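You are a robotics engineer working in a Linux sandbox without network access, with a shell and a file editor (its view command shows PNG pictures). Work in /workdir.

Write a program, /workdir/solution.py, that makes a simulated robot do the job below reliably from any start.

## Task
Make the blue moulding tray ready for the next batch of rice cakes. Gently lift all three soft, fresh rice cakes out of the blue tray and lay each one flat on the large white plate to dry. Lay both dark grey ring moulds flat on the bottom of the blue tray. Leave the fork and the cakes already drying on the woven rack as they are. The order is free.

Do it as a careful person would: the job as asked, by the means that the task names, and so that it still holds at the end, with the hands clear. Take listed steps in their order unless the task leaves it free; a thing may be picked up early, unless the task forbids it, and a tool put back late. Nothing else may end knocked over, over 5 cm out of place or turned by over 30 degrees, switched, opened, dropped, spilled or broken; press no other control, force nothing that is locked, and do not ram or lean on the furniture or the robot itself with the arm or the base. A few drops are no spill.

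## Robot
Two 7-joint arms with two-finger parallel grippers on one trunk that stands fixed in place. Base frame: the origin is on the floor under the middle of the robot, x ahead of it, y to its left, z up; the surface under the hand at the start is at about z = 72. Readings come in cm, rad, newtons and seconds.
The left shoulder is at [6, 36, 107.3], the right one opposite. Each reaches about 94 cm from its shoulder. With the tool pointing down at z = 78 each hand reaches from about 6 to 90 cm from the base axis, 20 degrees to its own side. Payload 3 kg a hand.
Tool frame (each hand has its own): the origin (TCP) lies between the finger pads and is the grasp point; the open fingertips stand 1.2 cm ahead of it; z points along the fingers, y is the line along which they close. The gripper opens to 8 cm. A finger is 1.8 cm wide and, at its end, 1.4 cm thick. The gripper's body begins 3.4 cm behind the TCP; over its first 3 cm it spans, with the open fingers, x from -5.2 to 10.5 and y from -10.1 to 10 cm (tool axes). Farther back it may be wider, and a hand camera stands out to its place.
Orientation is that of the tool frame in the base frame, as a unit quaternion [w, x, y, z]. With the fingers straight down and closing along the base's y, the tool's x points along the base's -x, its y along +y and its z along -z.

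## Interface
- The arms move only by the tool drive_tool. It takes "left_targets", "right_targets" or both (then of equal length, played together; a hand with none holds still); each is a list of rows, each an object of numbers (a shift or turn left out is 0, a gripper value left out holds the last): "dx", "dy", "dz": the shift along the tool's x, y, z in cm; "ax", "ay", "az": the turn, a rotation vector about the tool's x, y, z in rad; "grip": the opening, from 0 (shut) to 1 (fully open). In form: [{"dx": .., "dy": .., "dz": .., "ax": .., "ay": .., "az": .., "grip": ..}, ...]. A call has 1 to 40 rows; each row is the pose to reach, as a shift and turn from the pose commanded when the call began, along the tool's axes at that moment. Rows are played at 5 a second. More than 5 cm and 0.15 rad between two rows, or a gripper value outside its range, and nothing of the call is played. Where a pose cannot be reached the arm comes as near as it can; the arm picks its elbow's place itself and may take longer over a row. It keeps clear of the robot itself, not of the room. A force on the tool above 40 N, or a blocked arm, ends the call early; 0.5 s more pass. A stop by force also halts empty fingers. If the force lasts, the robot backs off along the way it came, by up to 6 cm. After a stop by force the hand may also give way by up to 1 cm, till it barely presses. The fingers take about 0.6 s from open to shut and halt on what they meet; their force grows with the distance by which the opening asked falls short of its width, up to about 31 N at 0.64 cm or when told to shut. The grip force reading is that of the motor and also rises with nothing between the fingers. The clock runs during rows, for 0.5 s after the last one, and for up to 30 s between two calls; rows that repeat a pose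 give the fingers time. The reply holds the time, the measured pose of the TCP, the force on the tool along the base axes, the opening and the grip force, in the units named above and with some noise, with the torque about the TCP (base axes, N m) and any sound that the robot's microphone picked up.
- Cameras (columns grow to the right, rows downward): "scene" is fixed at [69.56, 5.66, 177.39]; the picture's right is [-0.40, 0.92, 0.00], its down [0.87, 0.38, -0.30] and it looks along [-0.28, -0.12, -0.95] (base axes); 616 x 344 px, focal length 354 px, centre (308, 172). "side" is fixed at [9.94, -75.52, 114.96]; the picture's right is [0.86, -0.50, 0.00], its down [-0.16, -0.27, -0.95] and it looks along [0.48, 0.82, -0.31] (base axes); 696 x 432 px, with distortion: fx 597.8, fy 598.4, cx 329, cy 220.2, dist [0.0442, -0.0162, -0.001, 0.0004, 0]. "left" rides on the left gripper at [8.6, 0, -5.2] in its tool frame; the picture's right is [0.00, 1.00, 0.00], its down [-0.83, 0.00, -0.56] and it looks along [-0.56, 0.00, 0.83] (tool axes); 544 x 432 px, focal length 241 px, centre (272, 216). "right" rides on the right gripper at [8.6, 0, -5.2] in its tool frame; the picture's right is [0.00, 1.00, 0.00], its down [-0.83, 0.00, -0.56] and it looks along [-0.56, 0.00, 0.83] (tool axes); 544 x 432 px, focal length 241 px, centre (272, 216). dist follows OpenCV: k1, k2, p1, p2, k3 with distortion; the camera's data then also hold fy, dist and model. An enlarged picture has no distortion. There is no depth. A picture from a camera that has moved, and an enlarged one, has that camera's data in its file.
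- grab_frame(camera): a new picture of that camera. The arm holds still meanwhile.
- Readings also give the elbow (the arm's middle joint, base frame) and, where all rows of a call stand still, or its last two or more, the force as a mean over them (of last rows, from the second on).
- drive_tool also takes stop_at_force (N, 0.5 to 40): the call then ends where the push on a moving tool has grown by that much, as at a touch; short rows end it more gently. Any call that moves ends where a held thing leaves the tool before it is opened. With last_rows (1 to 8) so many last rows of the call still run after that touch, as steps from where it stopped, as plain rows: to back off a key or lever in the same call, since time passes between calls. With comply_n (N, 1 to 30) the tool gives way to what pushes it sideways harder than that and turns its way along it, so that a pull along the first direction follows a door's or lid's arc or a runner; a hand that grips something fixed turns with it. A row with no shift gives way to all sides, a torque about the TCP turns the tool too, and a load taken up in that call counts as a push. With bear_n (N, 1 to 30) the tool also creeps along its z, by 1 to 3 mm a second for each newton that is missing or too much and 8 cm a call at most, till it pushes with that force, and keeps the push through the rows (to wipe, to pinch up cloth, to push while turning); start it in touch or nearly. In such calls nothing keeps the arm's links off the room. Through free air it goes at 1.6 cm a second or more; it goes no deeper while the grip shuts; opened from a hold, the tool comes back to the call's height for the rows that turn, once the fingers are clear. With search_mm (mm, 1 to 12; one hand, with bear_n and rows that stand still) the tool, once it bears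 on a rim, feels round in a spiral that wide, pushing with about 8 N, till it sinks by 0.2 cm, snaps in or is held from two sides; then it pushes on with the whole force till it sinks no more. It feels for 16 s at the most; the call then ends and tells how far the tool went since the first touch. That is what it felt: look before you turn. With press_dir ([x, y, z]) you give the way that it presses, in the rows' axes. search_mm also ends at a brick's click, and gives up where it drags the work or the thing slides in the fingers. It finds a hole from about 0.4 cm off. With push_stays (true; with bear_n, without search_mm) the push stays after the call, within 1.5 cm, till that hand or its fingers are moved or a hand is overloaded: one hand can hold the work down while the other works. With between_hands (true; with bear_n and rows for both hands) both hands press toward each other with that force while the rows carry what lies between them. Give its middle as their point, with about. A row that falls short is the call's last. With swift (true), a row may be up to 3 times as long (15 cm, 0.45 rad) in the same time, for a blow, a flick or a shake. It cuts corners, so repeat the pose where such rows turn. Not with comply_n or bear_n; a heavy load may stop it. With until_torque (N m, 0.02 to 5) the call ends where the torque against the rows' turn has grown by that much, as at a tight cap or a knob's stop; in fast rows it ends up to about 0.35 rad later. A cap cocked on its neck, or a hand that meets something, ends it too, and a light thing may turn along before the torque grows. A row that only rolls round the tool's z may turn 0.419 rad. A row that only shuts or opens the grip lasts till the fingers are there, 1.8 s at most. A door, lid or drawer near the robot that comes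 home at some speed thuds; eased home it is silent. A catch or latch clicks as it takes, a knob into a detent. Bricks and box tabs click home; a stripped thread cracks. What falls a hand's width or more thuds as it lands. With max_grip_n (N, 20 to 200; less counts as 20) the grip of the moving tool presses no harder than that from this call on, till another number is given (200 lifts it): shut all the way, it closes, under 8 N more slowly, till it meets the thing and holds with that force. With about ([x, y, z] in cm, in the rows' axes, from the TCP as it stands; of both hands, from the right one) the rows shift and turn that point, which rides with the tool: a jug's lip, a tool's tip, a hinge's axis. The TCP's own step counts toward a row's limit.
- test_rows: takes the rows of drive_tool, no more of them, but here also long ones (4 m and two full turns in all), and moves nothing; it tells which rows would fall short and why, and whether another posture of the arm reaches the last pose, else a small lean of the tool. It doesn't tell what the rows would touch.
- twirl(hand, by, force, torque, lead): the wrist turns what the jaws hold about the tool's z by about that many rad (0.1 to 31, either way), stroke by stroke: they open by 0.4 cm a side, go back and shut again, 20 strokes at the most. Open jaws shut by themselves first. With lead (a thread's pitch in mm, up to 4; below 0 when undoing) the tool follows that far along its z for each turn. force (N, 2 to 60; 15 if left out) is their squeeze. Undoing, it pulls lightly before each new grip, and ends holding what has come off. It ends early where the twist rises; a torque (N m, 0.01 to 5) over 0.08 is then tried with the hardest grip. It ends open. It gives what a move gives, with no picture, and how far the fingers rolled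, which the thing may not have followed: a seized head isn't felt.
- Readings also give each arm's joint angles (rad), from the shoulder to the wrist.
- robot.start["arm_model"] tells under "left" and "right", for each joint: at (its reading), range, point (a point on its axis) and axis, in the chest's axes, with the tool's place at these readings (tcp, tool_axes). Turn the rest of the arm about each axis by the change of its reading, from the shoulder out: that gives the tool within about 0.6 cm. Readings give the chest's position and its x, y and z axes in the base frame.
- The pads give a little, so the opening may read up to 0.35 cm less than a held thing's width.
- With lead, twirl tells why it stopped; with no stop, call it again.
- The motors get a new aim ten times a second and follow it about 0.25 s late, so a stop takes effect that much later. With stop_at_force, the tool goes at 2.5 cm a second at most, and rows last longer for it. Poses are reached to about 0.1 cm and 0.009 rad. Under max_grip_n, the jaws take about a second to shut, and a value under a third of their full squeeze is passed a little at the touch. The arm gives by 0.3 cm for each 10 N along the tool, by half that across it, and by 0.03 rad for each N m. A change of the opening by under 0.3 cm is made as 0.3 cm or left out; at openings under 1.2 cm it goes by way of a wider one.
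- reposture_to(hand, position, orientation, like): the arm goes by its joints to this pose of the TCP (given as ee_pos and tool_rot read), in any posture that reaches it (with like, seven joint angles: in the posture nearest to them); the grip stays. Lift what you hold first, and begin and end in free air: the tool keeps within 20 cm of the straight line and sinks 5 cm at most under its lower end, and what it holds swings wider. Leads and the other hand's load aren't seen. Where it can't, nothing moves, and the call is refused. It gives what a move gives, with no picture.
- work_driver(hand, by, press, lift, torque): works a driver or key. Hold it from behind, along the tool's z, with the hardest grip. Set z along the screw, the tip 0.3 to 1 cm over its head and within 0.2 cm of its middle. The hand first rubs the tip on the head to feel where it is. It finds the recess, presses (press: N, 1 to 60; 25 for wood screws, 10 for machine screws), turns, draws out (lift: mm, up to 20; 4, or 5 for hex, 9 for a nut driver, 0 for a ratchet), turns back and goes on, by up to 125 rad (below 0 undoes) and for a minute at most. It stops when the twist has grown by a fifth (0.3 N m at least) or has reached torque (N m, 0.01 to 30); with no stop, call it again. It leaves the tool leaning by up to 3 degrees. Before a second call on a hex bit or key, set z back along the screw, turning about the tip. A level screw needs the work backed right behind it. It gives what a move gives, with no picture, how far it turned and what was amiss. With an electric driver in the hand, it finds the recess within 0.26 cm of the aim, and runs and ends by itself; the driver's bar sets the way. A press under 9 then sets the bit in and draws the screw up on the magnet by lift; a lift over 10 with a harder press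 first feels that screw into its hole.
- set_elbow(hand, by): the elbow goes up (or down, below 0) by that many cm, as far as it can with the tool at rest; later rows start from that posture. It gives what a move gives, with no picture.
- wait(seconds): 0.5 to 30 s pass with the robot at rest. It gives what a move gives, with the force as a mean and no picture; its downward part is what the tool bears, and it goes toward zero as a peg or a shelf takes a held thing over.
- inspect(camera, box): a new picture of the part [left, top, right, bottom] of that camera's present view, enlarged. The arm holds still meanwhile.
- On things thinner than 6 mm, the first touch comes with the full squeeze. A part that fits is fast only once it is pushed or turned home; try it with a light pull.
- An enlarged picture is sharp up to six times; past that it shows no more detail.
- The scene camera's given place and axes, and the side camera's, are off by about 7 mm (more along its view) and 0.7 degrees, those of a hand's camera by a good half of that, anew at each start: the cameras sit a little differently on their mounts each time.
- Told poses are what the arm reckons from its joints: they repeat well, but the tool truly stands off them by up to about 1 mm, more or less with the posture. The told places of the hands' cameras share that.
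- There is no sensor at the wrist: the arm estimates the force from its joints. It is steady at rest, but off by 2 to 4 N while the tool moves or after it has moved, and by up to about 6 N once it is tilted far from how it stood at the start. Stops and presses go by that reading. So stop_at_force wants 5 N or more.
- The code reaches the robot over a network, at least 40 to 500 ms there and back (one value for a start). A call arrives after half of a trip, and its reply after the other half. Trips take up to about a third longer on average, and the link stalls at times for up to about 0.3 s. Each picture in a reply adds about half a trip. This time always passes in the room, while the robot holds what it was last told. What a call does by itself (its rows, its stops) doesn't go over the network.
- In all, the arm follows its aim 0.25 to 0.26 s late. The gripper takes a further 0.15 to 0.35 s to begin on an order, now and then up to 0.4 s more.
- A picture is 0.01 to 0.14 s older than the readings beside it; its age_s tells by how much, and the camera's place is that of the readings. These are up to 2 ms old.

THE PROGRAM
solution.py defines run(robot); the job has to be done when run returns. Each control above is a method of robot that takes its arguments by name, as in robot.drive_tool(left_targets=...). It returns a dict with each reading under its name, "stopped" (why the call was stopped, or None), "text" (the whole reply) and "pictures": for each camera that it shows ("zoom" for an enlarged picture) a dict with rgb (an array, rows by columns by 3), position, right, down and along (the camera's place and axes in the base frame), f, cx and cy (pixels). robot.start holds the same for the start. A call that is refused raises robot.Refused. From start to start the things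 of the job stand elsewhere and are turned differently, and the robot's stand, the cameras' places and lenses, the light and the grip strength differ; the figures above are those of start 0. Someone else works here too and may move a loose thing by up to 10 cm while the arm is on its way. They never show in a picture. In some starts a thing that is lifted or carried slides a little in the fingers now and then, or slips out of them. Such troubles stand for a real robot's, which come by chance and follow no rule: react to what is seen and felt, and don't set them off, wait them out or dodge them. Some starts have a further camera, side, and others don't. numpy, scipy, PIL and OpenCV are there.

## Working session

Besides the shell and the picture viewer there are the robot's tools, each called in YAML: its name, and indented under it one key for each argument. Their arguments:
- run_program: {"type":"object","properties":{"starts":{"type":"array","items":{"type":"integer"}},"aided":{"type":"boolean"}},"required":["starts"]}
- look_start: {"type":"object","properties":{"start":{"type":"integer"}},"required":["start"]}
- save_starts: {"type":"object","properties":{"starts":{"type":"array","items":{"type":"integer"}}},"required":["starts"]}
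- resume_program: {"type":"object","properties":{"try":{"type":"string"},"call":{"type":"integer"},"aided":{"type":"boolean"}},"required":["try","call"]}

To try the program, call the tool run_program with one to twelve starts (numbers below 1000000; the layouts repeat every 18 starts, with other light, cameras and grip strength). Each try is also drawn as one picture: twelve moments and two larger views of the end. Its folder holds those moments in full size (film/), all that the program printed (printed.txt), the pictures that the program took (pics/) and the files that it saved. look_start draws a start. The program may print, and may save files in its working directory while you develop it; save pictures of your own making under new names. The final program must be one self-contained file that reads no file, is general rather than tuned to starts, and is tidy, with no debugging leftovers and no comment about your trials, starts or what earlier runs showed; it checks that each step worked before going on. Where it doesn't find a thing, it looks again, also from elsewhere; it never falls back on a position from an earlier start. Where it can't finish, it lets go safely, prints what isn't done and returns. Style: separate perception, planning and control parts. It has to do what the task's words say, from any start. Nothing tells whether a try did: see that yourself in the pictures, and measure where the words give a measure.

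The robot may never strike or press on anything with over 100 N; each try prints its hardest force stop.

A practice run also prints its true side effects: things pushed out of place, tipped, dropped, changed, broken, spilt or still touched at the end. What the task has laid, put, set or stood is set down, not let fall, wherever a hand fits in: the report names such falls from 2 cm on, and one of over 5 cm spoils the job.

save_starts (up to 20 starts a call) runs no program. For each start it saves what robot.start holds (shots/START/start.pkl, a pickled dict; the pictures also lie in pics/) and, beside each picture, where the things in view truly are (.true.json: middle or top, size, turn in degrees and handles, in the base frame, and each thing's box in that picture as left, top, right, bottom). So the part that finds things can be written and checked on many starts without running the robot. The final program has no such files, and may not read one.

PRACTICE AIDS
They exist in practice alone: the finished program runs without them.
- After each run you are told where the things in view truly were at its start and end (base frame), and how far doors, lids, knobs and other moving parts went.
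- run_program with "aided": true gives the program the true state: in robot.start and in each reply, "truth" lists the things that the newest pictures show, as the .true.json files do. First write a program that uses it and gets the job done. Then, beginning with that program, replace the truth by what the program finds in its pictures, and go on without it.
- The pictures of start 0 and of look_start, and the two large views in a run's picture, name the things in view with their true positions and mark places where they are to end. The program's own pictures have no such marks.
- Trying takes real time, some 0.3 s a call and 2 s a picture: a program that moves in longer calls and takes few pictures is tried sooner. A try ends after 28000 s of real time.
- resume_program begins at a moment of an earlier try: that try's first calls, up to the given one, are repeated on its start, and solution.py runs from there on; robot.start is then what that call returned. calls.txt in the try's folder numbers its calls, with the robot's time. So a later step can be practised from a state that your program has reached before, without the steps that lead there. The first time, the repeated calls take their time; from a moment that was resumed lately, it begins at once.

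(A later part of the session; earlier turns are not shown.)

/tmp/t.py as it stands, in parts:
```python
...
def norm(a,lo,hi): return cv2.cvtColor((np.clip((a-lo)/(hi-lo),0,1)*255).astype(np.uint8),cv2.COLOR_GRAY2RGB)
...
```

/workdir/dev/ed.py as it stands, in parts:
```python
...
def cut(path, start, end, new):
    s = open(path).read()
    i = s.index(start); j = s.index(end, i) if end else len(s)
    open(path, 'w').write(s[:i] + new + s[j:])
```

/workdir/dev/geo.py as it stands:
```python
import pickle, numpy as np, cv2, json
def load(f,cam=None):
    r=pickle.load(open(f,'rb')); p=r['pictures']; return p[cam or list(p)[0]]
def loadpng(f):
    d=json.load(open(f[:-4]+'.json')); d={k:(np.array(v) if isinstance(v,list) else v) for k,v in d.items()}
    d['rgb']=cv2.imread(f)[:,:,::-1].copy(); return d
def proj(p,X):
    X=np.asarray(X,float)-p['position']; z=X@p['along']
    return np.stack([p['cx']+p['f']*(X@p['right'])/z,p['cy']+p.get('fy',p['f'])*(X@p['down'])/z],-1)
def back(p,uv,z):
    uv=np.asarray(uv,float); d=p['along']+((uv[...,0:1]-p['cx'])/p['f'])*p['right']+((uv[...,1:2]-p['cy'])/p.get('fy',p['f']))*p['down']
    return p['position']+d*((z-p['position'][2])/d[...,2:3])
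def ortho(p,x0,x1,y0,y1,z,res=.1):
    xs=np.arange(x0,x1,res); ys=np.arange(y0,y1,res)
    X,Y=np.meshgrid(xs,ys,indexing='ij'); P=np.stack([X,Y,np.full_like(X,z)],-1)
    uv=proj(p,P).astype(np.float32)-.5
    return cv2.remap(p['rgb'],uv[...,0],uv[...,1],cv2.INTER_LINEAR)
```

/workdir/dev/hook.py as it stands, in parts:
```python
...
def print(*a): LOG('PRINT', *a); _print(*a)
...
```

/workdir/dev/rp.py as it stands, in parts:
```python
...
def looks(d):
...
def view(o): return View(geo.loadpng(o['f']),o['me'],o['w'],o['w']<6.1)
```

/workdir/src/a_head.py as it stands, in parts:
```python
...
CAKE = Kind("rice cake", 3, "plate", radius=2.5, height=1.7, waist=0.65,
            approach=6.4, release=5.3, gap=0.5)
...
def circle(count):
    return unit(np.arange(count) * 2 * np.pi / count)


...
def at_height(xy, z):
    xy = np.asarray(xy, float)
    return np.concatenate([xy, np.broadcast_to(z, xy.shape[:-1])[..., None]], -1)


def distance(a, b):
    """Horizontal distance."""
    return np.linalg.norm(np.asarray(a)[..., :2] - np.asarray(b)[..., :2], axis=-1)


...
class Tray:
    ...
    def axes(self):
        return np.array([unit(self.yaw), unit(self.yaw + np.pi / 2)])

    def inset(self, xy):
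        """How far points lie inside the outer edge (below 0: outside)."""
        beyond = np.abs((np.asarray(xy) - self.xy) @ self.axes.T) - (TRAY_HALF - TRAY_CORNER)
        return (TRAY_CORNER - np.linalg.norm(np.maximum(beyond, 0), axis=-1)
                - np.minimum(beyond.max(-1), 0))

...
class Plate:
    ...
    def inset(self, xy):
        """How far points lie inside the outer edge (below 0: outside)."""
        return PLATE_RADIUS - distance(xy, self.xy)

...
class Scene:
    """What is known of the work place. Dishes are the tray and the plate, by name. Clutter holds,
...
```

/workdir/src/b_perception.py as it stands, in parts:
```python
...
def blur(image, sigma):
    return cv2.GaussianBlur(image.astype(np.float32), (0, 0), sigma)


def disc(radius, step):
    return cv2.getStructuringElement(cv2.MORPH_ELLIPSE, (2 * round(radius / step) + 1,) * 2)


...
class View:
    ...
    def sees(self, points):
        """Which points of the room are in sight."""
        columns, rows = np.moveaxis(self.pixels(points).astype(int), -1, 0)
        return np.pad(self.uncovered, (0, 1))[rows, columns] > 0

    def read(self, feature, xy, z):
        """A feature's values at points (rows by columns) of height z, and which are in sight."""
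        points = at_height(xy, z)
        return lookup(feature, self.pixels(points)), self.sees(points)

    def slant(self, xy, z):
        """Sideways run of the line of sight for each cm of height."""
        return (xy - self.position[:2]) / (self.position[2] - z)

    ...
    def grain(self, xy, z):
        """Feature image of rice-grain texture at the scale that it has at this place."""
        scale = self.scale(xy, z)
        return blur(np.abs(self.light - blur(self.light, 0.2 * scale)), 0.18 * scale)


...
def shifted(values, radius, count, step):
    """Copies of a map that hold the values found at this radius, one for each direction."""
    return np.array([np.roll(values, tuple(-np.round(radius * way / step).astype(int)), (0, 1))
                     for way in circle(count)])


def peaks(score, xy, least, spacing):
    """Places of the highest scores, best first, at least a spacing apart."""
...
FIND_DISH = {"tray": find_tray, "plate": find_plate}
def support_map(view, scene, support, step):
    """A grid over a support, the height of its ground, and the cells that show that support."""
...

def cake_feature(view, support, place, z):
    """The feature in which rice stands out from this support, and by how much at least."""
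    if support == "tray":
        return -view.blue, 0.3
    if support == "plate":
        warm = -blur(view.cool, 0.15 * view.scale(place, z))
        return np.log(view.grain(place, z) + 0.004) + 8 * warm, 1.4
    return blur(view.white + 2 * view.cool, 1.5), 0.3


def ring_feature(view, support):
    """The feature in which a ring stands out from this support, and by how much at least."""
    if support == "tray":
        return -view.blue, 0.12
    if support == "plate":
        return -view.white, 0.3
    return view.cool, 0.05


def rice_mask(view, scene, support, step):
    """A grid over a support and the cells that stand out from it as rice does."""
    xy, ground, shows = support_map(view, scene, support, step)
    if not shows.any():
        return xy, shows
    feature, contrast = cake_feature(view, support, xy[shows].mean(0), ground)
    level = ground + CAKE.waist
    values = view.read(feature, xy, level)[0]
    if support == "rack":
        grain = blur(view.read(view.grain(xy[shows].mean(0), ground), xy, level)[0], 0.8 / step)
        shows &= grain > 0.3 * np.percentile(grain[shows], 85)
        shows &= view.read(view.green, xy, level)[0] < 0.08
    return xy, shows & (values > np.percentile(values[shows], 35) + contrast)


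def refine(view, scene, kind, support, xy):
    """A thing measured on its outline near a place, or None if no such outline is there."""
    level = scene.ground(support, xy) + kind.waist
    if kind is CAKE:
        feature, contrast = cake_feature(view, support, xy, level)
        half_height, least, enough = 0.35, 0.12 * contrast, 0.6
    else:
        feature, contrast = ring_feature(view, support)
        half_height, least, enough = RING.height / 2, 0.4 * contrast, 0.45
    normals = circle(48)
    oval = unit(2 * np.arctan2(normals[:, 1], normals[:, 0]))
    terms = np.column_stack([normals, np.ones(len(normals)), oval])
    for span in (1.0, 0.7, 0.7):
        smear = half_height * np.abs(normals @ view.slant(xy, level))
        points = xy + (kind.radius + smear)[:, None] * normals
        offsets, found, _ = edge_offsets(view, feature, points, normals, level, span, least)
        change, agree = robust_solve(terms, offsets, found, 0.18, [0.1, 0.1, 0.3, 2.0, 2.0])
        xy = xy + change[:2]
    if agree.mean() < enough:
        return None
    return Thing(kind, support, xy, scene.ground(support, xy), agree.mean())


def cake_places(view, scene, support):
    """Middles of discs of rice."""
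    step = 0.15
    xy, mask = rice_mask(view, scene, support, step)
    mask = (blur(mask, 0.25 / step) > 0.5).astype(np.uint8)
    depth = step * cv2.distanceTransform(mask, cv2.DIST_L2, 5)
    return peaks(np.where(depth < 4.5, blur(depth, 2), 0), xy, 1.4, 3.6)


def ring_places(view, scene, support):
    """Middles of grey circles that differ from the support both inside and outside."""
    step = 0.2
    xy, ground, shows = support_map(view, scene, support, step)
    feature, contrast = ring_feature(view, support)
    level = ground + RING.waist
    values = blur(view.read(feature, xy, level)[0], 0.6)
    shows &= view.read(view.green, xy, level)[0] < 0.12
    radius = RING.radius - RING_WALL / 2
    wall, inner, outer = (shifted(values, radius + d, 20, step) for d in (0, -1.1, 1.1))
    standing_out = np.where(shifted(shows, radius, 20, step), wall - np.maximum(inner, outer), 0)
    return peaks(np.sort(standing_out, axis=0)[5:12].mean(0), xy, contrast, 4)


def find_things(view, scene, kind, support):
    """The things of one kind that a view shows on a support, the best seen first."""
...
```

```bash
cd /workdir && cat src/e_job.py; cat /tmp/rackf.py; cat dev/ev_rack.py dev/hook.py dev/fault.py
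```

```text
# ----------------------------------------------------------------------------------- job

FIRST_LOOKS = [((55, -3), -0.1), ((35, -5), -0.35)]
FURTHER_LOOKS = [((62, -14), -0.1), ((35, 7), -0.35), ((35, -17), -0.35), ((26, -5), -0.45),
                 ((60, 14), -0.2), ((48, -5), -0.45)]
LOOK_AHEAD = {"tray": 0.0, "plate": 15.0}
SPARE_TRIES = 6


class Job:
    def __init__(self, robot):
        self.arms = {side: Arm(robot, side) for side in SIDES}
        self.arm = self.arms["left"]
        self.scene = Scene()
        self.drying = None
        self.balks = []
        self.before_loss = None
        self.fallen = []

    def park(self):
        self.arm.travel(park_pose(self.arm.side))

    def use(self, side):
        """Work with this arm; the other one is parked first."""
        if side != self.arm.side:
            self.park()
            self.arm = self.arms[side]

    def survey(self):
        """Look over the whole work place, from further places while something is missing."""
        views = []
        looks = sorted(FIRST_LOOKS, key=lambda look: distance(look[0], self.arm.pose.position))
        for xy, pitch in looks + FURTHER_LOOKS:
            pose = camera_pose(xy, pitch)
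            if not reachable(self.arm.side, pose.position, pose.angles):
                self.use(nearer_side(xy))
            self.arm.travel(pose)
            views.append(self.arm.look())
            if len(views) >= len(FIRST_LOOKS):
                self.scene = read_scene(views)
                if not missing(self.scene):
                    break
        if self.drying is None:
            self.drying = self.scene.clutter["rack"]
        elif missing(self.scene) == [CAKE.name]:
            add_stray_cakes(views, self.scene, self.drying)
        if self.before_loss is not None:
            self.fallen += [thing for thing in self.scene.things if not thing.among(self.before_loss)]
            self.before_loss = None

    def waiting(self):
        """The things still to be laid. One that has fallen is laid anew, wherever it lies."""
        return [thing for thing in self.scene.things if thing.kind.destination in self.scene.dishes
                and (thing.among(self.fallen) or not lies_well(self.scene, thing))]

    def choose(self, things):
        """The thing that is easiest to take, the side that takes it, and the pose."""
        choices = []
        for thing in things:
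            side = nearer_side(thing.xy, self.scene.dishes[thing.kind.destination].xy)
            rest = replace(self.scene, things=[t for t in self.scene.things if t is not thing])
            set_down = plan_set_down(rest, thing.kind, side, (0, 0, 0), self.balks)
            pose, cost = plan_grasp(self.scene, thing, side, set_down.angles[0], self.balks)
            choices.append((cost, thing, side, pose))
        _, thing, side, pose = min(choices, key=lambda choice: choice[0])
        if pose is None:
            raise StepFailed(f"no way to take a {thing.kind.name}")
        return thing, side, pose

    def look_for(self, thing):
        """The thing as it is seen from where the hand is, or None."""
        seen = observe(self.arm.look(), self.scene, thing.support, [thing.kind], close=True)
        return next((other for other in seen if other.among([thing])), None)

    def approach(self, thing, pose):
        """Bring the hand above a thing and look closely. Gives the thing as seen, and the grasp."""
        name = thing.kind.name
        for _ in range(3):
            self.go_above(pose)
            thing, hover = self.look_for(thing), pose
            if thing is None:
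                raise StepFailed(f"the {name} is not where it was")
            pose, _ = plan_grasp(self.scene, thing, self.arm.side, hover.angles[0], self.balks)
            if pose is None:
                raise StepFailed(f"no way to take the {name}")
            if np.abs(pose.angles - hover.angles).sum() < 0.5:
                break
        return thing, pose

    def go_above(self, pose):
        if not self.arm.travel(pose):
            self.balks.append(pose)
            raise StepFailed(f"the {self.arm.side} hand did not get to where it was sent")

    def lower(self, pose, beyond, tolerance):
        """Lower the hand to a pose. False if it met something on its way down."""
        self.go_above(pose)
        if not self.arm.descend(pose, beyond, tolerance):
            self.balks.append(pose)
            self.arm.rise(2.5)
            return False
        return True

    def lift_cake(self):
        """Close on a cake and raise it a little. Whether it comes along."""
        arm = self.arm
        arm.set_opening(CAKE_HOLD + 0.45)
        arm.set_opening(CAKE_HOLD)
        arm.rise(1.2)
        before = arm.look()
        arm.rise(0.7)
        after = arm.look()
        return shows_rice(after) and cake_slide(before, after) < 0.45

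    def lift_ring(self):
        """Close on a ring and raise it a little. Whether it comes along."""
        arm = self.arm
        arm.rise(RING.gap)
        arm.set_opening(0, max_grip_n=GRIP_FORCE)
        arm.rise(1.5)
        return arm.opening > 2 * RING.radius - 0.8

    def take(self, thing, pose):
        """Grip a thing with the fingertips on the ground beside it."""
        self.arm.set_opening(thing.kind.approach)
        if not self.lower(pose, beyond=0.7, tolerance=0.6):
            raise StepFailed("the hand met something on its way down")
        ground_pose = self.arm.pose
        self.scene.things.remove(thing)
        self.arm.load = thing.kind
        if not (self.lift_cake() if thing.kind is CAKE else self.lift_ring()):
            self.arm.follow([ground_pose.raised(0.2)], CREEP, stop_at_force=TOUCH_FORCE)
            self.balks.append(pose)
            raise StepFailed(f"the {thing.kind.name} did not come up with the hand")
        self.fallen = [other for other in self.fallen if not other.among([thing])]

    def carry_to(self, pose):
        """Carry the load to a pose and look from there; None if the hand did not get there."""
        arm, kind = self.arm, self.arm.load
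        arrived = arm.travel(pose)
        view = arm.look()
        if not (shows_rice(view) if kind is CAKE else arm.opening > RING.radius):
            arm.load = None
            raise StepFailed(f"the {kind.name} slipped out of the hand")
        return view if arrived else None

    def find_again(self, name):
        """Look for a dish, and what lies in it, with the load in the hand. Whether it has moved."""
        known, count = self.scene.dishes[name], len(self.scene.on(name))
        looks = sorted(FIRST_LOOKS + FURTHER_LOOKS,
                       key=lambda look: distance(look[0], known.xy - [LOOK_AHEAD[name], 0]))
        for pose in [self.arm.pose.raised(12)] + [camera_pose(*look) for look in looks]:
            view = reachable(self.arm.side, pose.position, pose.angles) and self.carry_to(pose)
            dish = view and FIND_DISH[name](view)
            if dish:
                self.scene.dishes[name] = dish
                self.scene.clear(name)
                if len(observe(view, self.scene, name, (CAKE, RING))) >= count:
                    return distance(dish.xy, known.xy) > 1
        raise StepFailed(f"the {name} is not to be found")

    def bring_down(self, like):
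        """Carry the load to its destination, look there, and lower it to the floor."""
        kind, name, sure = self.arm.load, self.arm.load.destination, False
        for _ in range(6):
            hover = plan_set_down(self.scene, kind, self.arm.side, like, self.balks)
            view = self.carry_to(hover)
            if view is None:
                self.balks.append(hover)
            elif sure or DISH_STAYS[name](view, self.scene.dishes[name]):
                observe(view, self.scene, name, [kind])
                like = (hover.angles[0], *like[1:])
                pose = plan_set_down(self.scene, kind, self.arm.side, like, self.balks)
                if self.lower(pose, *((0, 0.15) if kind is CAKE else (0.9, 1.2))):
                    return
                sure = False
            else:
                sure = not self.find_again(name)
        raise StepFailed(f"the {kind.name} could not be brought to the {name}")

    def let_go(self):
        """Open the hand where it is, and raise it."""
        arm = self.arm
        if arm.load:
            arm.set_opening(arm.load.release)
            arm.load = None
        arm.follow([arm.pose.raised(2.5)], CAREFUL)
        arm.follow([arm.pose.aloft()], LOADED)
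        arm.set_opening(FULL_OPENING)

    def transfer(self, things):
        """Move one of these things to its destination. If that fails, it is put back."""
        thing, side, pose = self.choose(things)
        self.use(side)
        thing, pose = self.approach(thing, pose)
        kind, arm = thing.kind, self.arm
        try:
            self.take(thing, pose)
            self.before_loss = list(self.scene.things)
            try:
                self.bring_down(pose.angles)
            except StepFailed:
                if arm.load:
                    arm.travel(pose)
                    arm.descend(pose, 0.7, 0.6)
                raise
        finally:
            self.let_go()
        if not self.look_for(replace(thing, support=kind.destination, xy=arm.pose.position[:2])):
            raise StepFailed(f"the {kind.name} is not where it was laid")
        self.before_loss = None

    def work(self):
        self.use("right")
        tries = {kind: kind.count + SPARE_TRIES for kind in (CAKE, RING)}
        while True:
            self.survey()
            waiting = [thing for thing in self.waiting() if tries[thing.kind]]
            if not waiting:
                return
            things = next_in_turn(waiting)
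            tries[things[0].kind] -= 1
            try:
                self.transfer(things)
            except StepFailed as failure:
                print(f"Looking again: {failure}.")

    def shortcomings(self):
        return ([f"{name} not found" for name in missing(self.scene)]
                + [f"a {thing.kind.name} does not lie well in the {thing.kind.destination}"
                   for thing in self.scene.things if not lies_well(self.scene, thing)])


def run(robot):
    job = Job(robot)
    for step in (job.work, job.park):
        try:
            step()
        except robot.Refused as refusal:
            print(f"Stopped: {refusal}.")
    shortcomings = job.shortcomings()
    print("Not done: " + "; ".join(shortcomings) + "." if shortcomings else
          "Done: the cakes lie on the plate and the rings in the tray.")
def rack_cakes(view, scene):
    step = 0.2
    xy, ground, shows = support_map(view, scene, "rack", step)
    level = ground + 0.9
    cool, light = (blur(view.read(f, xy, level)[0], 0.6) for f in (view.cool, view.light))
    values = blur(cool + 0.25 * cv2.morphologyEx(light, cv2.MORPH_OPEN, disc(0.9, step)), 1.0)
    inner, outer = (shifted(values, r, 24, step) for r in (1.9, 3.2))
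    both = np.logical_and(*(shifted(shows, r, 24, step) for r in (1.9, 3.2)))
    fall = np.clip(np.minimum(inner, blur(values, 3)) - outer, -0.1, 0.2)
    score = (fall * both).sum(0) / np.maximum(both.sum(0), 14) * shows
    score = blur(score, 1)
    return [(p, float(score[(xy == p).all(-1)][0])) for p in peaks(score, xy, 0.04, 4)]
exec(open('/workdir/dev/rp.py').read())
import pickle,cv2
from multiprocessing import Pool
COL=np.array([(26.3,23.0),(31.9,23.7),(37.6,24.7),(43.5,25.5),(49.4,24.3),(55.7,23.1),(62.0,23.6),(67.4,23.7),(72.7,23.7)])
per=pickle.load(open('/workdir/dev/dry.pkl','rb'))
ref=np.concatenate([COL,[(49.2,30.1),(55.6,29.0),(62.1,29.2),(44.0,31.1),(67.3,28.9)]])
OFF={s:max(((dx,dy) for dx in(-5,0,5) for dy in(-5,0,5)),key=lambda o:(distance((ref+o)[:,None],p).min(1)<0.3).sum()) for s,p in per.items()}
if os.path.exists('/tmp/rackf.py'): exec(open('/tmp/rackf.py').read())
def job(d):
    s=int(d.split('start')[1]); off=np.array(OFF[s%18]); L=[o for o in looks(d) if o['z']>105 and o['w']>7.8]; out=[]
    dishes={}
    for o in L[:2]+L[2::3]:
        v=view(o)
        for n,f in FIND_DISH.items():
            x=f(v)
            if x: dishes[n]=x
        if len(dishes)<2: continue
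        sc=Scene(dict(dishes)); found=rack_cakes(v,sc); P=np.array([p for p,_ in found]).reshape(-1,2); S=[s for _,s in found]
        strays=[c for n,c in o['truth'] if n=='fresh' and c[2]<72.99 and dishes['tray'].inset(c[:2])<2 and dishes['plate'].inset(c[:2])<2]
        for p,sc_ in found:
            r=p-off
            if 22<r[0]<78 and -22<r[1]<19.5 and not any(distance(p,c)<2 for c in strays): out.append(('FP',d[5:],o['n'],p,sc_))
        for kind,cs in (('dry',COL+off),('stray',strays)):
            for c in cs:
                c=np.array(c[:2])
                if v.sees(at_height(c+3*circle(8),73)).all():
                    e=distance(P,c) if len(P) else np.array([9]); i=e.argmin()
                    out.append((kind,d[5:],o['n'],c,S[i] if e[i]<1.5 else 0,e[i],float(np.linalg.norm(v.slant(c,73)))))
    return out
if __name__=='__main__':
    ds=sorted(glob.glob('/workdir/runs/01[0126]_start*')+[d for a in sys.argv[1:] for d in glob.glob(f'/workdir/runs/{a}_start*')])
    R=[r for rs in Pool(8).map(job,[d[9:] for d in ds]) for r in rs]
    fp=sorted([r for r in R if r[0]=='FP'],key=lambda r:-r[4]); print('FP',len(fp)); [print('  ',r[1],r[2],r[3],round(r[4],3)) for r in fp[:10]]
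    for k in ('dry','stray'):
        a=np.array([r[4:] for r in R if r[0]==k]); print(k,len(a),'score pct',np.percentile(a[:,0],[1,5,10,25,50,75]).round(3).tolist(),'missed',(a[:,0]==0).mean().round(3),'err',np.percentile(a[a[:,0]>0,1],[50,90,99]))
    for r in R:
        if r[0]=='stray' and (r[4]<0.06 or r[5]>0.6): print('   ',r[1],r[2],r[3],round(r[4],3),round(r[5],2),round(r[6],2),end=';')


# ---- dev hook
import pickle, traceback, time as _time
np.set_printoptions(precision=2, suppress=True, linewidth=200)
_log = []
def LOG(*a):
    _log.append(' '.join(str(x) for x in a))
    with open('log.txt', 'a') as f: f.write(_log[-1] + '\n')
class _Spy:
    def __init__(s, r): s.r = r; s.n = 0; s.start = r.start; s.Refused = r.Refused
    def grab_frame(s, camera):
        s.n += 1; rep = s.r.grab_frame(camera=camera)
        t = [(x['name'][:5], x.get('centre', x.get('top'))) for x in rep.get('truth', []) if 'drying' not in x['name']]
        LOG(s.n, 'LOOK', camera, t)
        return rep
    def drive_tool(s, **k):
        s.n += 1; rep = s.r.drive_tool(**k); h = 'left' if 'left_targets' in k else 'right'
        q = Rotation.from_quat(np.roll(rep[h + '_tool_rot'], -1)).as_matrix()
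        a = Rotation.from_matrix(q * [-1, 1, -1]).as_euler('ZYX') * [1, -1, 1]
        LOG(s.n, 't', rep['clock'], h[0], len(k[h + '_targets']), {x: y for x, y in k.items() if 'targets' not in x} or '', rep[h + '_ee_pos'], a, 'F', rep[h + '_contact_force'], 'w', rep[h + '_width'], rep[h + '_finger_force'], 'J', np.array(rep[h + '_joint angles']), (rep['stopped'] or '')[:110], [l for l in rep['text'].split('\n') if 'sound' in l.lower() or 'short' in l.lower()] or '')
        return rep
def _wrap(name, fmt):
    f = globals()[name]
    def g(*a, **k):
        t = _time.process_time(); r = f(*a, **k); LOG('  ', name, fmt(r, *a), 'cpu %.1f' % (_time.process_time() - t)); return r
    globals()[name] = g
_th = lambda ts: [(t.kind.name[:4], t.support, str(t.xy), round(float(t.match), 2)) for t in ts]
_wrap('read_scene', lambda r, *a: (r.dishes, _th(r.things)))
_wrap('plan_grasp', lambda r, *a: r)
_wrap('plan_set_down', lambda r, *a: r)
_wrap('plate_stays', lambda r, v, p: (r, p, track_plate(v, p)))
DISH_STAYS['plate'] = plate_stays
_wrap('measure_mount_error', lambda r, *a: r)
_obs = observe
def observe(view, scene, support, kinds, close=False):
    r = _obs(view, scene, support, kinds, close)
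    if view.position[2] < 100: LOG('   observe', support, _th(r), len(scene.clutter.get(support, [])))
    return r
_run = run
_print = print
def print(*a): LOG('PRINT', *a); _print(*a)
def run(robot):
    try: _run(_Spy(robot))
    except Exception:
        LOG(traceback.format_exc()); raise

# ---- dev fault injection: lets the load go somewhere on the way
FAULT_KINDS = (CAKE, RING)
_rng = None; _faults = {CAKE: 0, RING: 0}
_travel = Arm.travel
def _faulty_travel(arm, goal):
    global _rng
    if _rng is None:
        s = arm.robot.start; _rng = np.random.default_rng(int(abs(s['right_ee_pos'][0] * 100 + s['left_ee_pos'][1] * 1000)))
    kind = arm.load
    if kind in FAULT_KINDS and _faults[kind] < 2 and distance(goal.position, arm.pose.position) > 8 and _rng.random() < 0.7:
        _faults[kind] += 1
        a, b, u = arm.pose.aloft(), goal.aloft(), _rng.uniform(0, 1)
        _travel(arm, Pose(a.position + u * (b.position - a.position), a.angles + u * (b.angles - a.angles)))
        LOG('PRINT FAULT', kind.name, round(u, 2), arm.pose.position)
        w = arm.opening
        arm._drive([{'grip': 0.85}]); arm._drive([{'grip': w / 8 if kind is CAKE else 0}])
    return _travel(arm, goal)
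Arm.travel = _faulty_travel
```

```bash
cd /workdir && sed -n 85,125p src/b_perception.py; cat dev/ed.py dev/rp.py dev/sum.py dev/tr.py dev/sh.py; ls runs
```

```text
            cv2.fillConvexPoly(mask, cv2.convexHull(np.round(pixels).astype(np.int32)), 0)
        return mask

    def pixels(self, points):
        local = (points - self.position) @ self.axes.T
        pixels = self.picture["f"] * local[..., :2] / np.maximum(local[..., 2:], 1e-3)
        return np.clip(pixels + [self.picture["cx"], self.picture["cy"]], 0, self.light.shape[::-1])

    def sees(self, points):
        """Which points of the room are in sight."""
        columns, rows = np.moveaxis(self.pixels(points).astype(int), -1, 0)
        return np.pad(self.uncovered, (0, 1))[rows, columns] > 0

    def read(self, feature, xy, z):
        """A feature's values at points (rows by columns) of height z, and which are in sight."""
        points = at_height(xy, z)
        return lookup(feature, self.pixels(points)), self.sees(points)

    def slant(self, xy, z):
        """Sideways run of the line of sight for each cm of height."""
        return (xy - self.position[:2]) / (self.position[2] - z)

    def footprint(self, half, step):
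        """A grid over the piece of the work top that the camera looks at."""
        ahead = self.axes[2] - 0.2 * self.axes[1]
        return grid((self.position + ahead * (RACK_Z - self.position[2]) / ahead[2])[:2], half, step)

    def scale(self, xy, z):
        """Pixels for each cm at a place."""
        return self.picture["f"] / max((at_height(xy, z) - self.position) @ self.axes[2], 5.0)

    def grain(self, xy, z):
        """Feature image of rice-grain texture at the scale that it has at this place."""
        scale = self.scale(xy, z)
        return blur(np.abs(self.light - blur(self.light, 0.2 * scale)), 0.18 * scale)


def edge_offsets(view, feature, points, normals, z, reach, least):
    """Where the feature falls most steeply along each normal, and whether it falls by least.
    Also tells which of these lines are in sight."""
    steps = np.linspace(-reach, reach, 41)
A, B, C, D, J = ('/workdir/src/%s.py' % n for n in ('a_head', 'b_perception', 'c_planning', 'd_control', 'e_job'))
def sub(path, old, new, count=1):
    s = open(path).read()
    assert s.count(old) >= 1, (path, old)
    open(path, 'w').write(s.replace(old, new, count))
def cut(path, start, end, new):
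    s = open(path).read()
    i = s.index(start); j = s.index(end, i) if end else len(s)
    open(path, 'w').write(s[:i] + new + s[j:])
"""replay helpers: the looks of a run with their readings"""
import sys,glob,re,ast,os; sys.path.insert(0,'/workdir/dev')
import geo,numpy as np
def LOG(*a): pass
exec(''.join(open(f).read() for f in sorted(glob.glob('/workdir/src/[a-e]_*.py'))))
np.set_printoptions(precision=2,suppress=True,linewidth=200)
def looks(d):
    fs=[f for f in sorted(glob.glob(d+'/pics/*.png')) if not os.path.basename(f).startswith('000')]
    L=open(d+'/log.txt').read().split('\n'); w={'l':8.,'r':8.}; out=[]; me={}
    for i,l in enumerate(L):
        m=re.match(r'\d+ t [\d.]+ ([lr]) .* w ([\d.]+) ',l)
        if m: w[m.group(1)]=float(m.group(2))
        m=re.match(r'(\d+) LOOK (\w+) (.*)',l)
        if m:
            h=m.group(2)[0]
            mm=re.search(r'measure_mount_error \(array\(\[(.*?)\]\), np.float64\((.*?)\)',L[i+1])
            if mm: me.setdefault(h,[]).append((float(mm.group(2)),[float(x) for x in mm.group(1).split(',')]))
            out.append(dict(n=int(m.group(1)),side=m.group(2),w=w[h],truth=ast.literal_eval(m.group(3)),me=np.array(max(me[h])[1]),nxt=L[i+1:i+4]))
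    assert len(out)==len(fs),(d,len(out),len(fs))
    for o,f in zip(out,fs):
        o['f']=f; o['z']=geo.loadpng(f)['position'][2]
    return out
def view(o): return View(geo.loadpng(o['f']),o['me'],o['w'],o['w']<6.1)
import sys,glob,re
for d in sorted(glob.glob(f'runs/{sys.argv[1]}_start*'), key=lambda s:int(s.split('start')[1])):
    L=open(d+'/log.txt').read().split('\n'); print('==',d,'layout',int(d.split('start')[1])%18)
    out=[]; 
    for i,l in enumerate(L):
        if l.startswith('PRINT') or 'Error' in l: out.append('\n   '+l[:160]+'\n  ')
        elif l.startswith('NCC'): out.append(l)
        elif l.startswith('grain'): out.append('g'+l[6:])
        elif l.startswith('tray_stays'): out.append('T'+l[10:])
        elif 'plate_stays' in l: out.append('P'+('1' if 'True' in l[:30] else '0'))
        elif '40 N' in l: out.append('SPIKE@'+l.split()[0])
        elif 'stopped' in l and 'changed by as much' not in l: out.append('STOP@'+l.split()[0]+l[l.index('stopped'):][:90])
        elif "'stop_at_force': 5" in l:
            m=re.search(r"\} \[(.*?)\] \[(.*?)\]",l); p=m.group(1).split(','); a=[float(x) for x in m.group(2).split()]
            out.append('| z%s%s'%(p[2].strip(), ' a%s'%a[1:] if max(map(abs,a[1:]))>0.02 else '')+('t' if 'stopped' in l else ''))
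    print('  ',' '.join(out))
"""trace: python3 dev/tr.py RUN START [from to]"""
import sys,re,ast,glob
d=glob.glob(f'runs/{sys.argv[1]}_start{sys.argv[2]}')[0]
lo,hi=(int(sys.argv[3]),int(sys.argv[4])) if len(sys.argv)>3 else (0,9999)
n=0; last={}
for l in open(d+'/log.txt').read().split('\n'):
    m=re.match(r'(\d+) ',l)
    if m: n=int(m.group(1))
    show=lo<=n<=hi
    if ' LOOK ' in l:
        t=ast.literal_eval(l[l.index('['):]); cur=[(a,tuple(b)) for a,b in t if a[:4] in('fres','ring','dinn','fork') or (a=='blue ' and b[2]<73)]
        new=[(a[:2],b) for a,b in cur if not any(a==x and max(abs(p-q) for p,q in zip(b,y))<0.35 for x,y in last)]
        last=list(last)+cur if not isinstance(last,dict) else cur
        last=last[-40:]
        if show and new: print(n,'LOOK',*['%s%s'%(a,list(b)) for a,b in new])
    elif not show: continue
    elif l.startswith('PRINT'): print(n,l)
    elif 'read_scene' in l: print(n,'scene',' '.join('%s/%s%s%s'%(a[:3],b[:2],re.sub(r'\s+',' ',c),e) for a,b,c,e in re.findall(r"\('(\w+)', '(\w+)', '(.*?)', ([\d.]+)\)",l) if not (a=='ring' and b=='rack' and '-r' not in sys.argv)))
    elif 'observe' in l: print(n,re.sub(r"['\s]+",' ',l))
    elif l.startswith(('grain','NCC','tray_stays')): print(n,l)
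    elif 'plate_stays' in l: print(n,l[:24])
    elif "'stop_at_force': 5" in l or 'stopped' in l: print(re.sub(r" t .*?\} "," down ",l)[:95], 'STOP' if 'stopped' in l else '')
"""show looks: python3 dev/sh.py COLS SCALE RUN:START:n,n ..."""
exec(open('/workdir/dev/rp.py').read())
import cv2
cols,scale=int(sys.argv[1]),float(sys.argv[2]); ims=[]
for a in sys.argv[3:]:
    r,s,ns=a.split(':'); L={o['n']:o for o in looks(f'/workdir/runs/{r}_start{s}')}
    for n in ns.split(','):
        o=L[int(n)]; v=view(o); im=np.ascontiguousarray(v.picture['rgb'][...,::-1])
        for name,c in o['truth']:
            if name[:4] in('fres','ring'):
                p=v.pixels(np.array(c,float)); cv2.circle(im,(int(p[0]),int(p[1])),2,(0,0,255),-1)
        cv2.putText(im,f'{s}:{n}',(5,20),0,0.6,(0,255,255),2); ims.append(im)
while len(ims)%cols: ims.append(ims[0]*0)
cv2.imwrite('/tmp/o.png',cv2.resize(np.vstack([np.hstack(ims[i:i+cols]) for i in range(0,len(ims),cols)]),None,fx=scale,fy=scale))
002_start0
003_start0
004_start0
005_start19
005_start20
005_start21
005_start23
005_start25
005_start26
005_start27
005_start29
005_start30
005_start31
005_start34
005_start35
006_start0
006_start19
006_start23
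007_start23
008_start19
008_start20
008_start21
008_start22
008_start24
008_start25
008_start26
008_start28
009_start19
009_start20
010_start36
010_start37
010_start38
010_start39
010_start40
010_start41
011_start42
011_start43
011_start44
011_start45
011_start46
011_start47
011_start59
012_start48
012_start49
012_start50
012_start51
012_start52
012_start53
013_start49
014_start49
015_start49
016_start54
016_start55
016_start56
016_start57
016_start58
016_start60
017_start49
018_start58
```

```bash
cd /workdir && cp -r src src_v2 && nproc && grep -m3 LOOK runs/012_start48/log.txt && cat > dev/ev_cakes.py <<'E'
"""replay: cakes and rings found on each support vs truth, in all looks of the aided runs"""
exec(open('/workdir/dev/rp.py').read())
import pickle,time
from multiprocessing import Pool
def job(d):
    L=looks(d); out=[]; dishes={}
    for o in L:
        v=view(o)
        if o['z']>100:
            for n,f in FIND_DISH.items():
                x=f(v)
                if x: dishes[n]=x
        tr=[c for n,c in o['truth'] if n=='dinne']
        if len(dishes)<2: continue
        if tr and distance(tr[0],dishes['plate'].xy)>1.5: dishes['plate']=Plate(np.array(tr[0][:2]))
        sc=Scene(dict(dishes)); cakes=[np.array(c) for n,c in o['truth'] if n=='fresh']
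        for sup in ('tray','plate'):
            if o['z']<100 and dishes[sup].inset(v.position[:2]+ 8.6*v.axes[2,:2]/np.linalg.norm(v.axes[2,:2]))<0: continue
            found=find_things(v,sc,CAKE,sup); grp=(sup,'far' if o['z']>100 else 'near')
            for t in found:
                if not any(distance(t.xy,c)<1.5 and c[2]<76 for c in cakes): out.append((grp,'FP',d[5:],o['n'],t.xy,t.match))
            for c in cakes:
                if c[2]<76 and dishes[sup].inset(c[:2])>2 and v.sees(at_height(c[:2]+2.6*circle(12),c[2])).mean()>0.9:
                    e=[(distance(t.xy,c),t.match) for t in found if distance(t.xy,c)<1.5]
                    out.append((grp,'hit',d[5:],o['n'],*e[0]) if e else (grp,'miss',d[5:],o['n'],c[:2],float(np.linalg.norm(v.slant(c[:2],73)))))
    return out
if __name__=='__main__':
    t=time.time()
    ds=sorted(glob.glob('/workdir/runs/01[012]_start*'))
    R=[r for rs in Pool(8).map(job,[d[9:] for d in ds],1) for r in rs]
    for g in sorted({r[0] for r in R}):
        h=np.array([r[4:] for r in R if r[0]==g and r[1]=='hit']); m=[r for r in R if r[0]==g and r[1]=='miss']; f=[r for r in R if r[0]==g and r[1]=='FP']
        print(g,'hit',len(h),'miss',len(m),'FP',len(f),'err',np.percentile(h[:,0],[50,90,99,100]),'match',np.percentile(h[:,1],[1,10,50]))
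        print('    miss',*['%s:%d%s s%.1f'%(r[2],r[3],r[4],r[5]) for r in m[:6]]); print('    FP',*['%s:%d%s m%.2f'%r[2:] for r in f[:6]])
    print(time.time()-t)
E
OMP_NUM_THREADS=1 python3 dev/ev_cakes.py
```

```text
2
3 LOOK right [('fresh', [34.9, 2.8, 73.0]), ('dinne', [79.0, -13.3, 73.5]), ('fresh', [28.9, 4.9, 73.0]), ('fresh', [29.4, -5.4, 73.0]), ('ring ', [55.6, 8.1, 72.6]), ('blue ', [34.3, -2.4, 72.3]), ('ring ', [72.8, 13.0, 72.6])]
5 LOOK right [('fresh', [34.9, 2.8, 73.0]), ('dinne', [79.0, -13.3, 73.5]), ('fresh', [28.9, 4.9, 73.0]), ('fresh', [29.4, -5.4, 73.0]), ('ring ', [55.6, 8.1, 72.6]), ('blue ', [34.3, -2.4, 72.3]), ('ring ', [72.8, 13.0, 72.6]), ('blue ', [34.3, -2.4, 74.6]), ('fork', [38.0, -8.5, 72.9])]
7 LOOK right [('fresh', [34.9, 2.8, 73.0]), ('dinne', [79.0, -13.3, 73.5]), ('fresh', [28.9, 4.9, 73.0]), ('fresh', [29.4, -5.4, 73.0]), ('ring ', [55.6, 8.1, 72.6]), ('blue ', [34.3, -2.4, 72.3]), ('ring ', [72.8, 13.0, 72.6]), ('blue ', [34.3, -2.4, 74.6]), ('fork', [38.0, -8.5, 72.9])]
('plate', 'far') hit 458 miss 6 FP 4 err [0.29 0.58 0.96 1.34] match [0.65 0.71 0.85]
    miss 011_start43:87[ 77.7 -11.9] s1.1 011_start43:108[72.6 -8.9] s1.0 011_start43:248[ 77.7 -11.9] s0.6 011_start43:269[ 77.7 -11.9] s1.1 011_start47:31[77.7 -2.8] s1.1 012_start53:85[ 79.7 -10. ] s1.1
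    FP 011_start44:29[ 78.84 -16.34] m0.62 011_start44:29[ 82.61 -13.88] m0.60 011_start44:29[ 75.04 -15.92] m0.60 011_start47:31[76.03 -2.49] m0.73
('plate', 'near') hit 123 miss 0 FP 0 err [0.21 0.4  0.57 0.83] match [0.81 0.9  0.96]
    miss
    FP
('tray', 'far') hit 132 miss 0 FP 0 err [0.22 0.44 0.6  0.82] match [0.98 1.   1.  ]
    miss
    FP
('tray', 'near') hit 144 miss 1 FP 0 err [0.17 0.35 0.58 0.83] match [0.67 0.85 0.98]
    miss 010_start38:14[28.5 -4.7] s2.3
    FP
30.57398557662964
```

```bash
cd /workdir && cat > /tmp/e1.py <<'E'
exec(open('/workdir/dev/ed.py').read())
cut(B,'def cake_feature(','def ring_feature(','''def cake_feature(view, support, place, z):
    """The feature in which rice stands out from this support, and by how much at least."""
    scale = view.scale(place, z)
    if support == "tray":
        return -view.blue, 0.3
    if support == "plate":
        return np.log(view.grain(place, z) + 0.004) - 8 * blur(view.cool, 0.15 * scale), 1.4
    evenly_light = cv2.morphologyEx(view.light, cv2.MORPH_OPEN, disc(0.9, 1 / scale))
    return blur(view.cool + 0.25 * evenly_light, 0.15 * scale), 0.15


''')
cut(B,'def rice_mask(','def refine(','')
cut(B,'def cake_places(','def ring_places(','''def cake_places(view, scene, support):
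    """Middles of discs that stand out from the support as rice does."""
    step = 0.2
    xy, ground, shows = support_map(view, scene, support, step)
    if not shows.any():
        return []
    feature, contrast = cake_feature(view, support, np.median(xy[shows], 0), np.mean(ground))
    values = blur(view.read(feature, xy, ground + CAKE.waist)[0], 1.0)
    radii = CAKE.radius - 0.6, CAKE.radius + 0.7
    inner, outer = (shifted(values, radius, 24, step) for radius in radii)
    both = np.logical_and(*(shifted(shows, radius, 24, step) for radius in radii))
    falls = np.tanh(np.maximum((np.minimum(inner, blur(values, 3)) - outer) / contrast, -0.5))
    score = shows * (falls * both).sum(0) / np.maximum(both.sum(0), 14)
    return peaks(blur(score, 1), xy, 0.4, 4)


''')
E
python3 /tmp/e1.py; OMP_NUM_THREADS=1 python3 dev/ev_cakes.py
```

```text
('plate', 'far') hit 450 miss 14 FP 5 err [0.3  0.59 1.1  1.46] match [0.6  0.71 0.85]
    miss 011_start43:87[72.6 -8.9] s1.0 011_start43:108[72.6 -8.9] s1.0 011_start43:200[72.6 -8.9] s1.0 011_start43:246[72.6 -8.9] s1.0 011_start44:84[77.8 -4.9] s1.1 011_start44:108[77.8 -4.9] s0.6
    FP 011_start44:29[ 74.57 -15.77] m0.62 011_start44:84[78.62 -3.15] m0.73 011_start44:108[78.58 -2.8 ] m0.67 011_start47:31[76.03 -2.49] m0.75 012_start49:104[72.78 -3.66] m0.62
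('plate', 'near') hit 123 miss 0 FP 0 err [0.2  0.39 0.56 1.2 ] match [0.81 0.88 0.96]
    miss
    FP
('tray', 'far') hit 132 miss 0 FP 5 err [0.21 0.45 0.61 0.82] match [0.98 1.   1.  ]
    miss
    FP 011_start43:87[34.07 -6.16] m0.65 012_start48:57[36.12 -3.41] m0.60 012_start49:5[38.55 -2.74] m0.62 012_start49:78[38.6  -2.82] m0.62 012_start49:104[38.63 -2.95] m0.62
('tray', 'near') hit 140 miss 5 FP 2 err [0.17 0.36 1.03 1.31] match [0.6  0.89 0.98]
    miss 010_start40:14[44.4 -5.2] s2.2 012_start48:15[28.9  4.9] s2.3 012_start48:17[28.9  4.9] s2.1 012_start51:17[44.4 -5.2] s1.8 012_start53:17[ 39.4 -10.2] s1.8
    FP 011_start44:127[ 46.04 -15.81] m0.85 012_start49:147[43.6  -9.38] m0.75
29.683059453964233
```

```bash
cd /workdir && cp src_v2/b_perception.py src/ && python3 dev/sh.py 2 1.3 011:44:29,84 011:43:87 011:47:31
```

```text
(no output)
```

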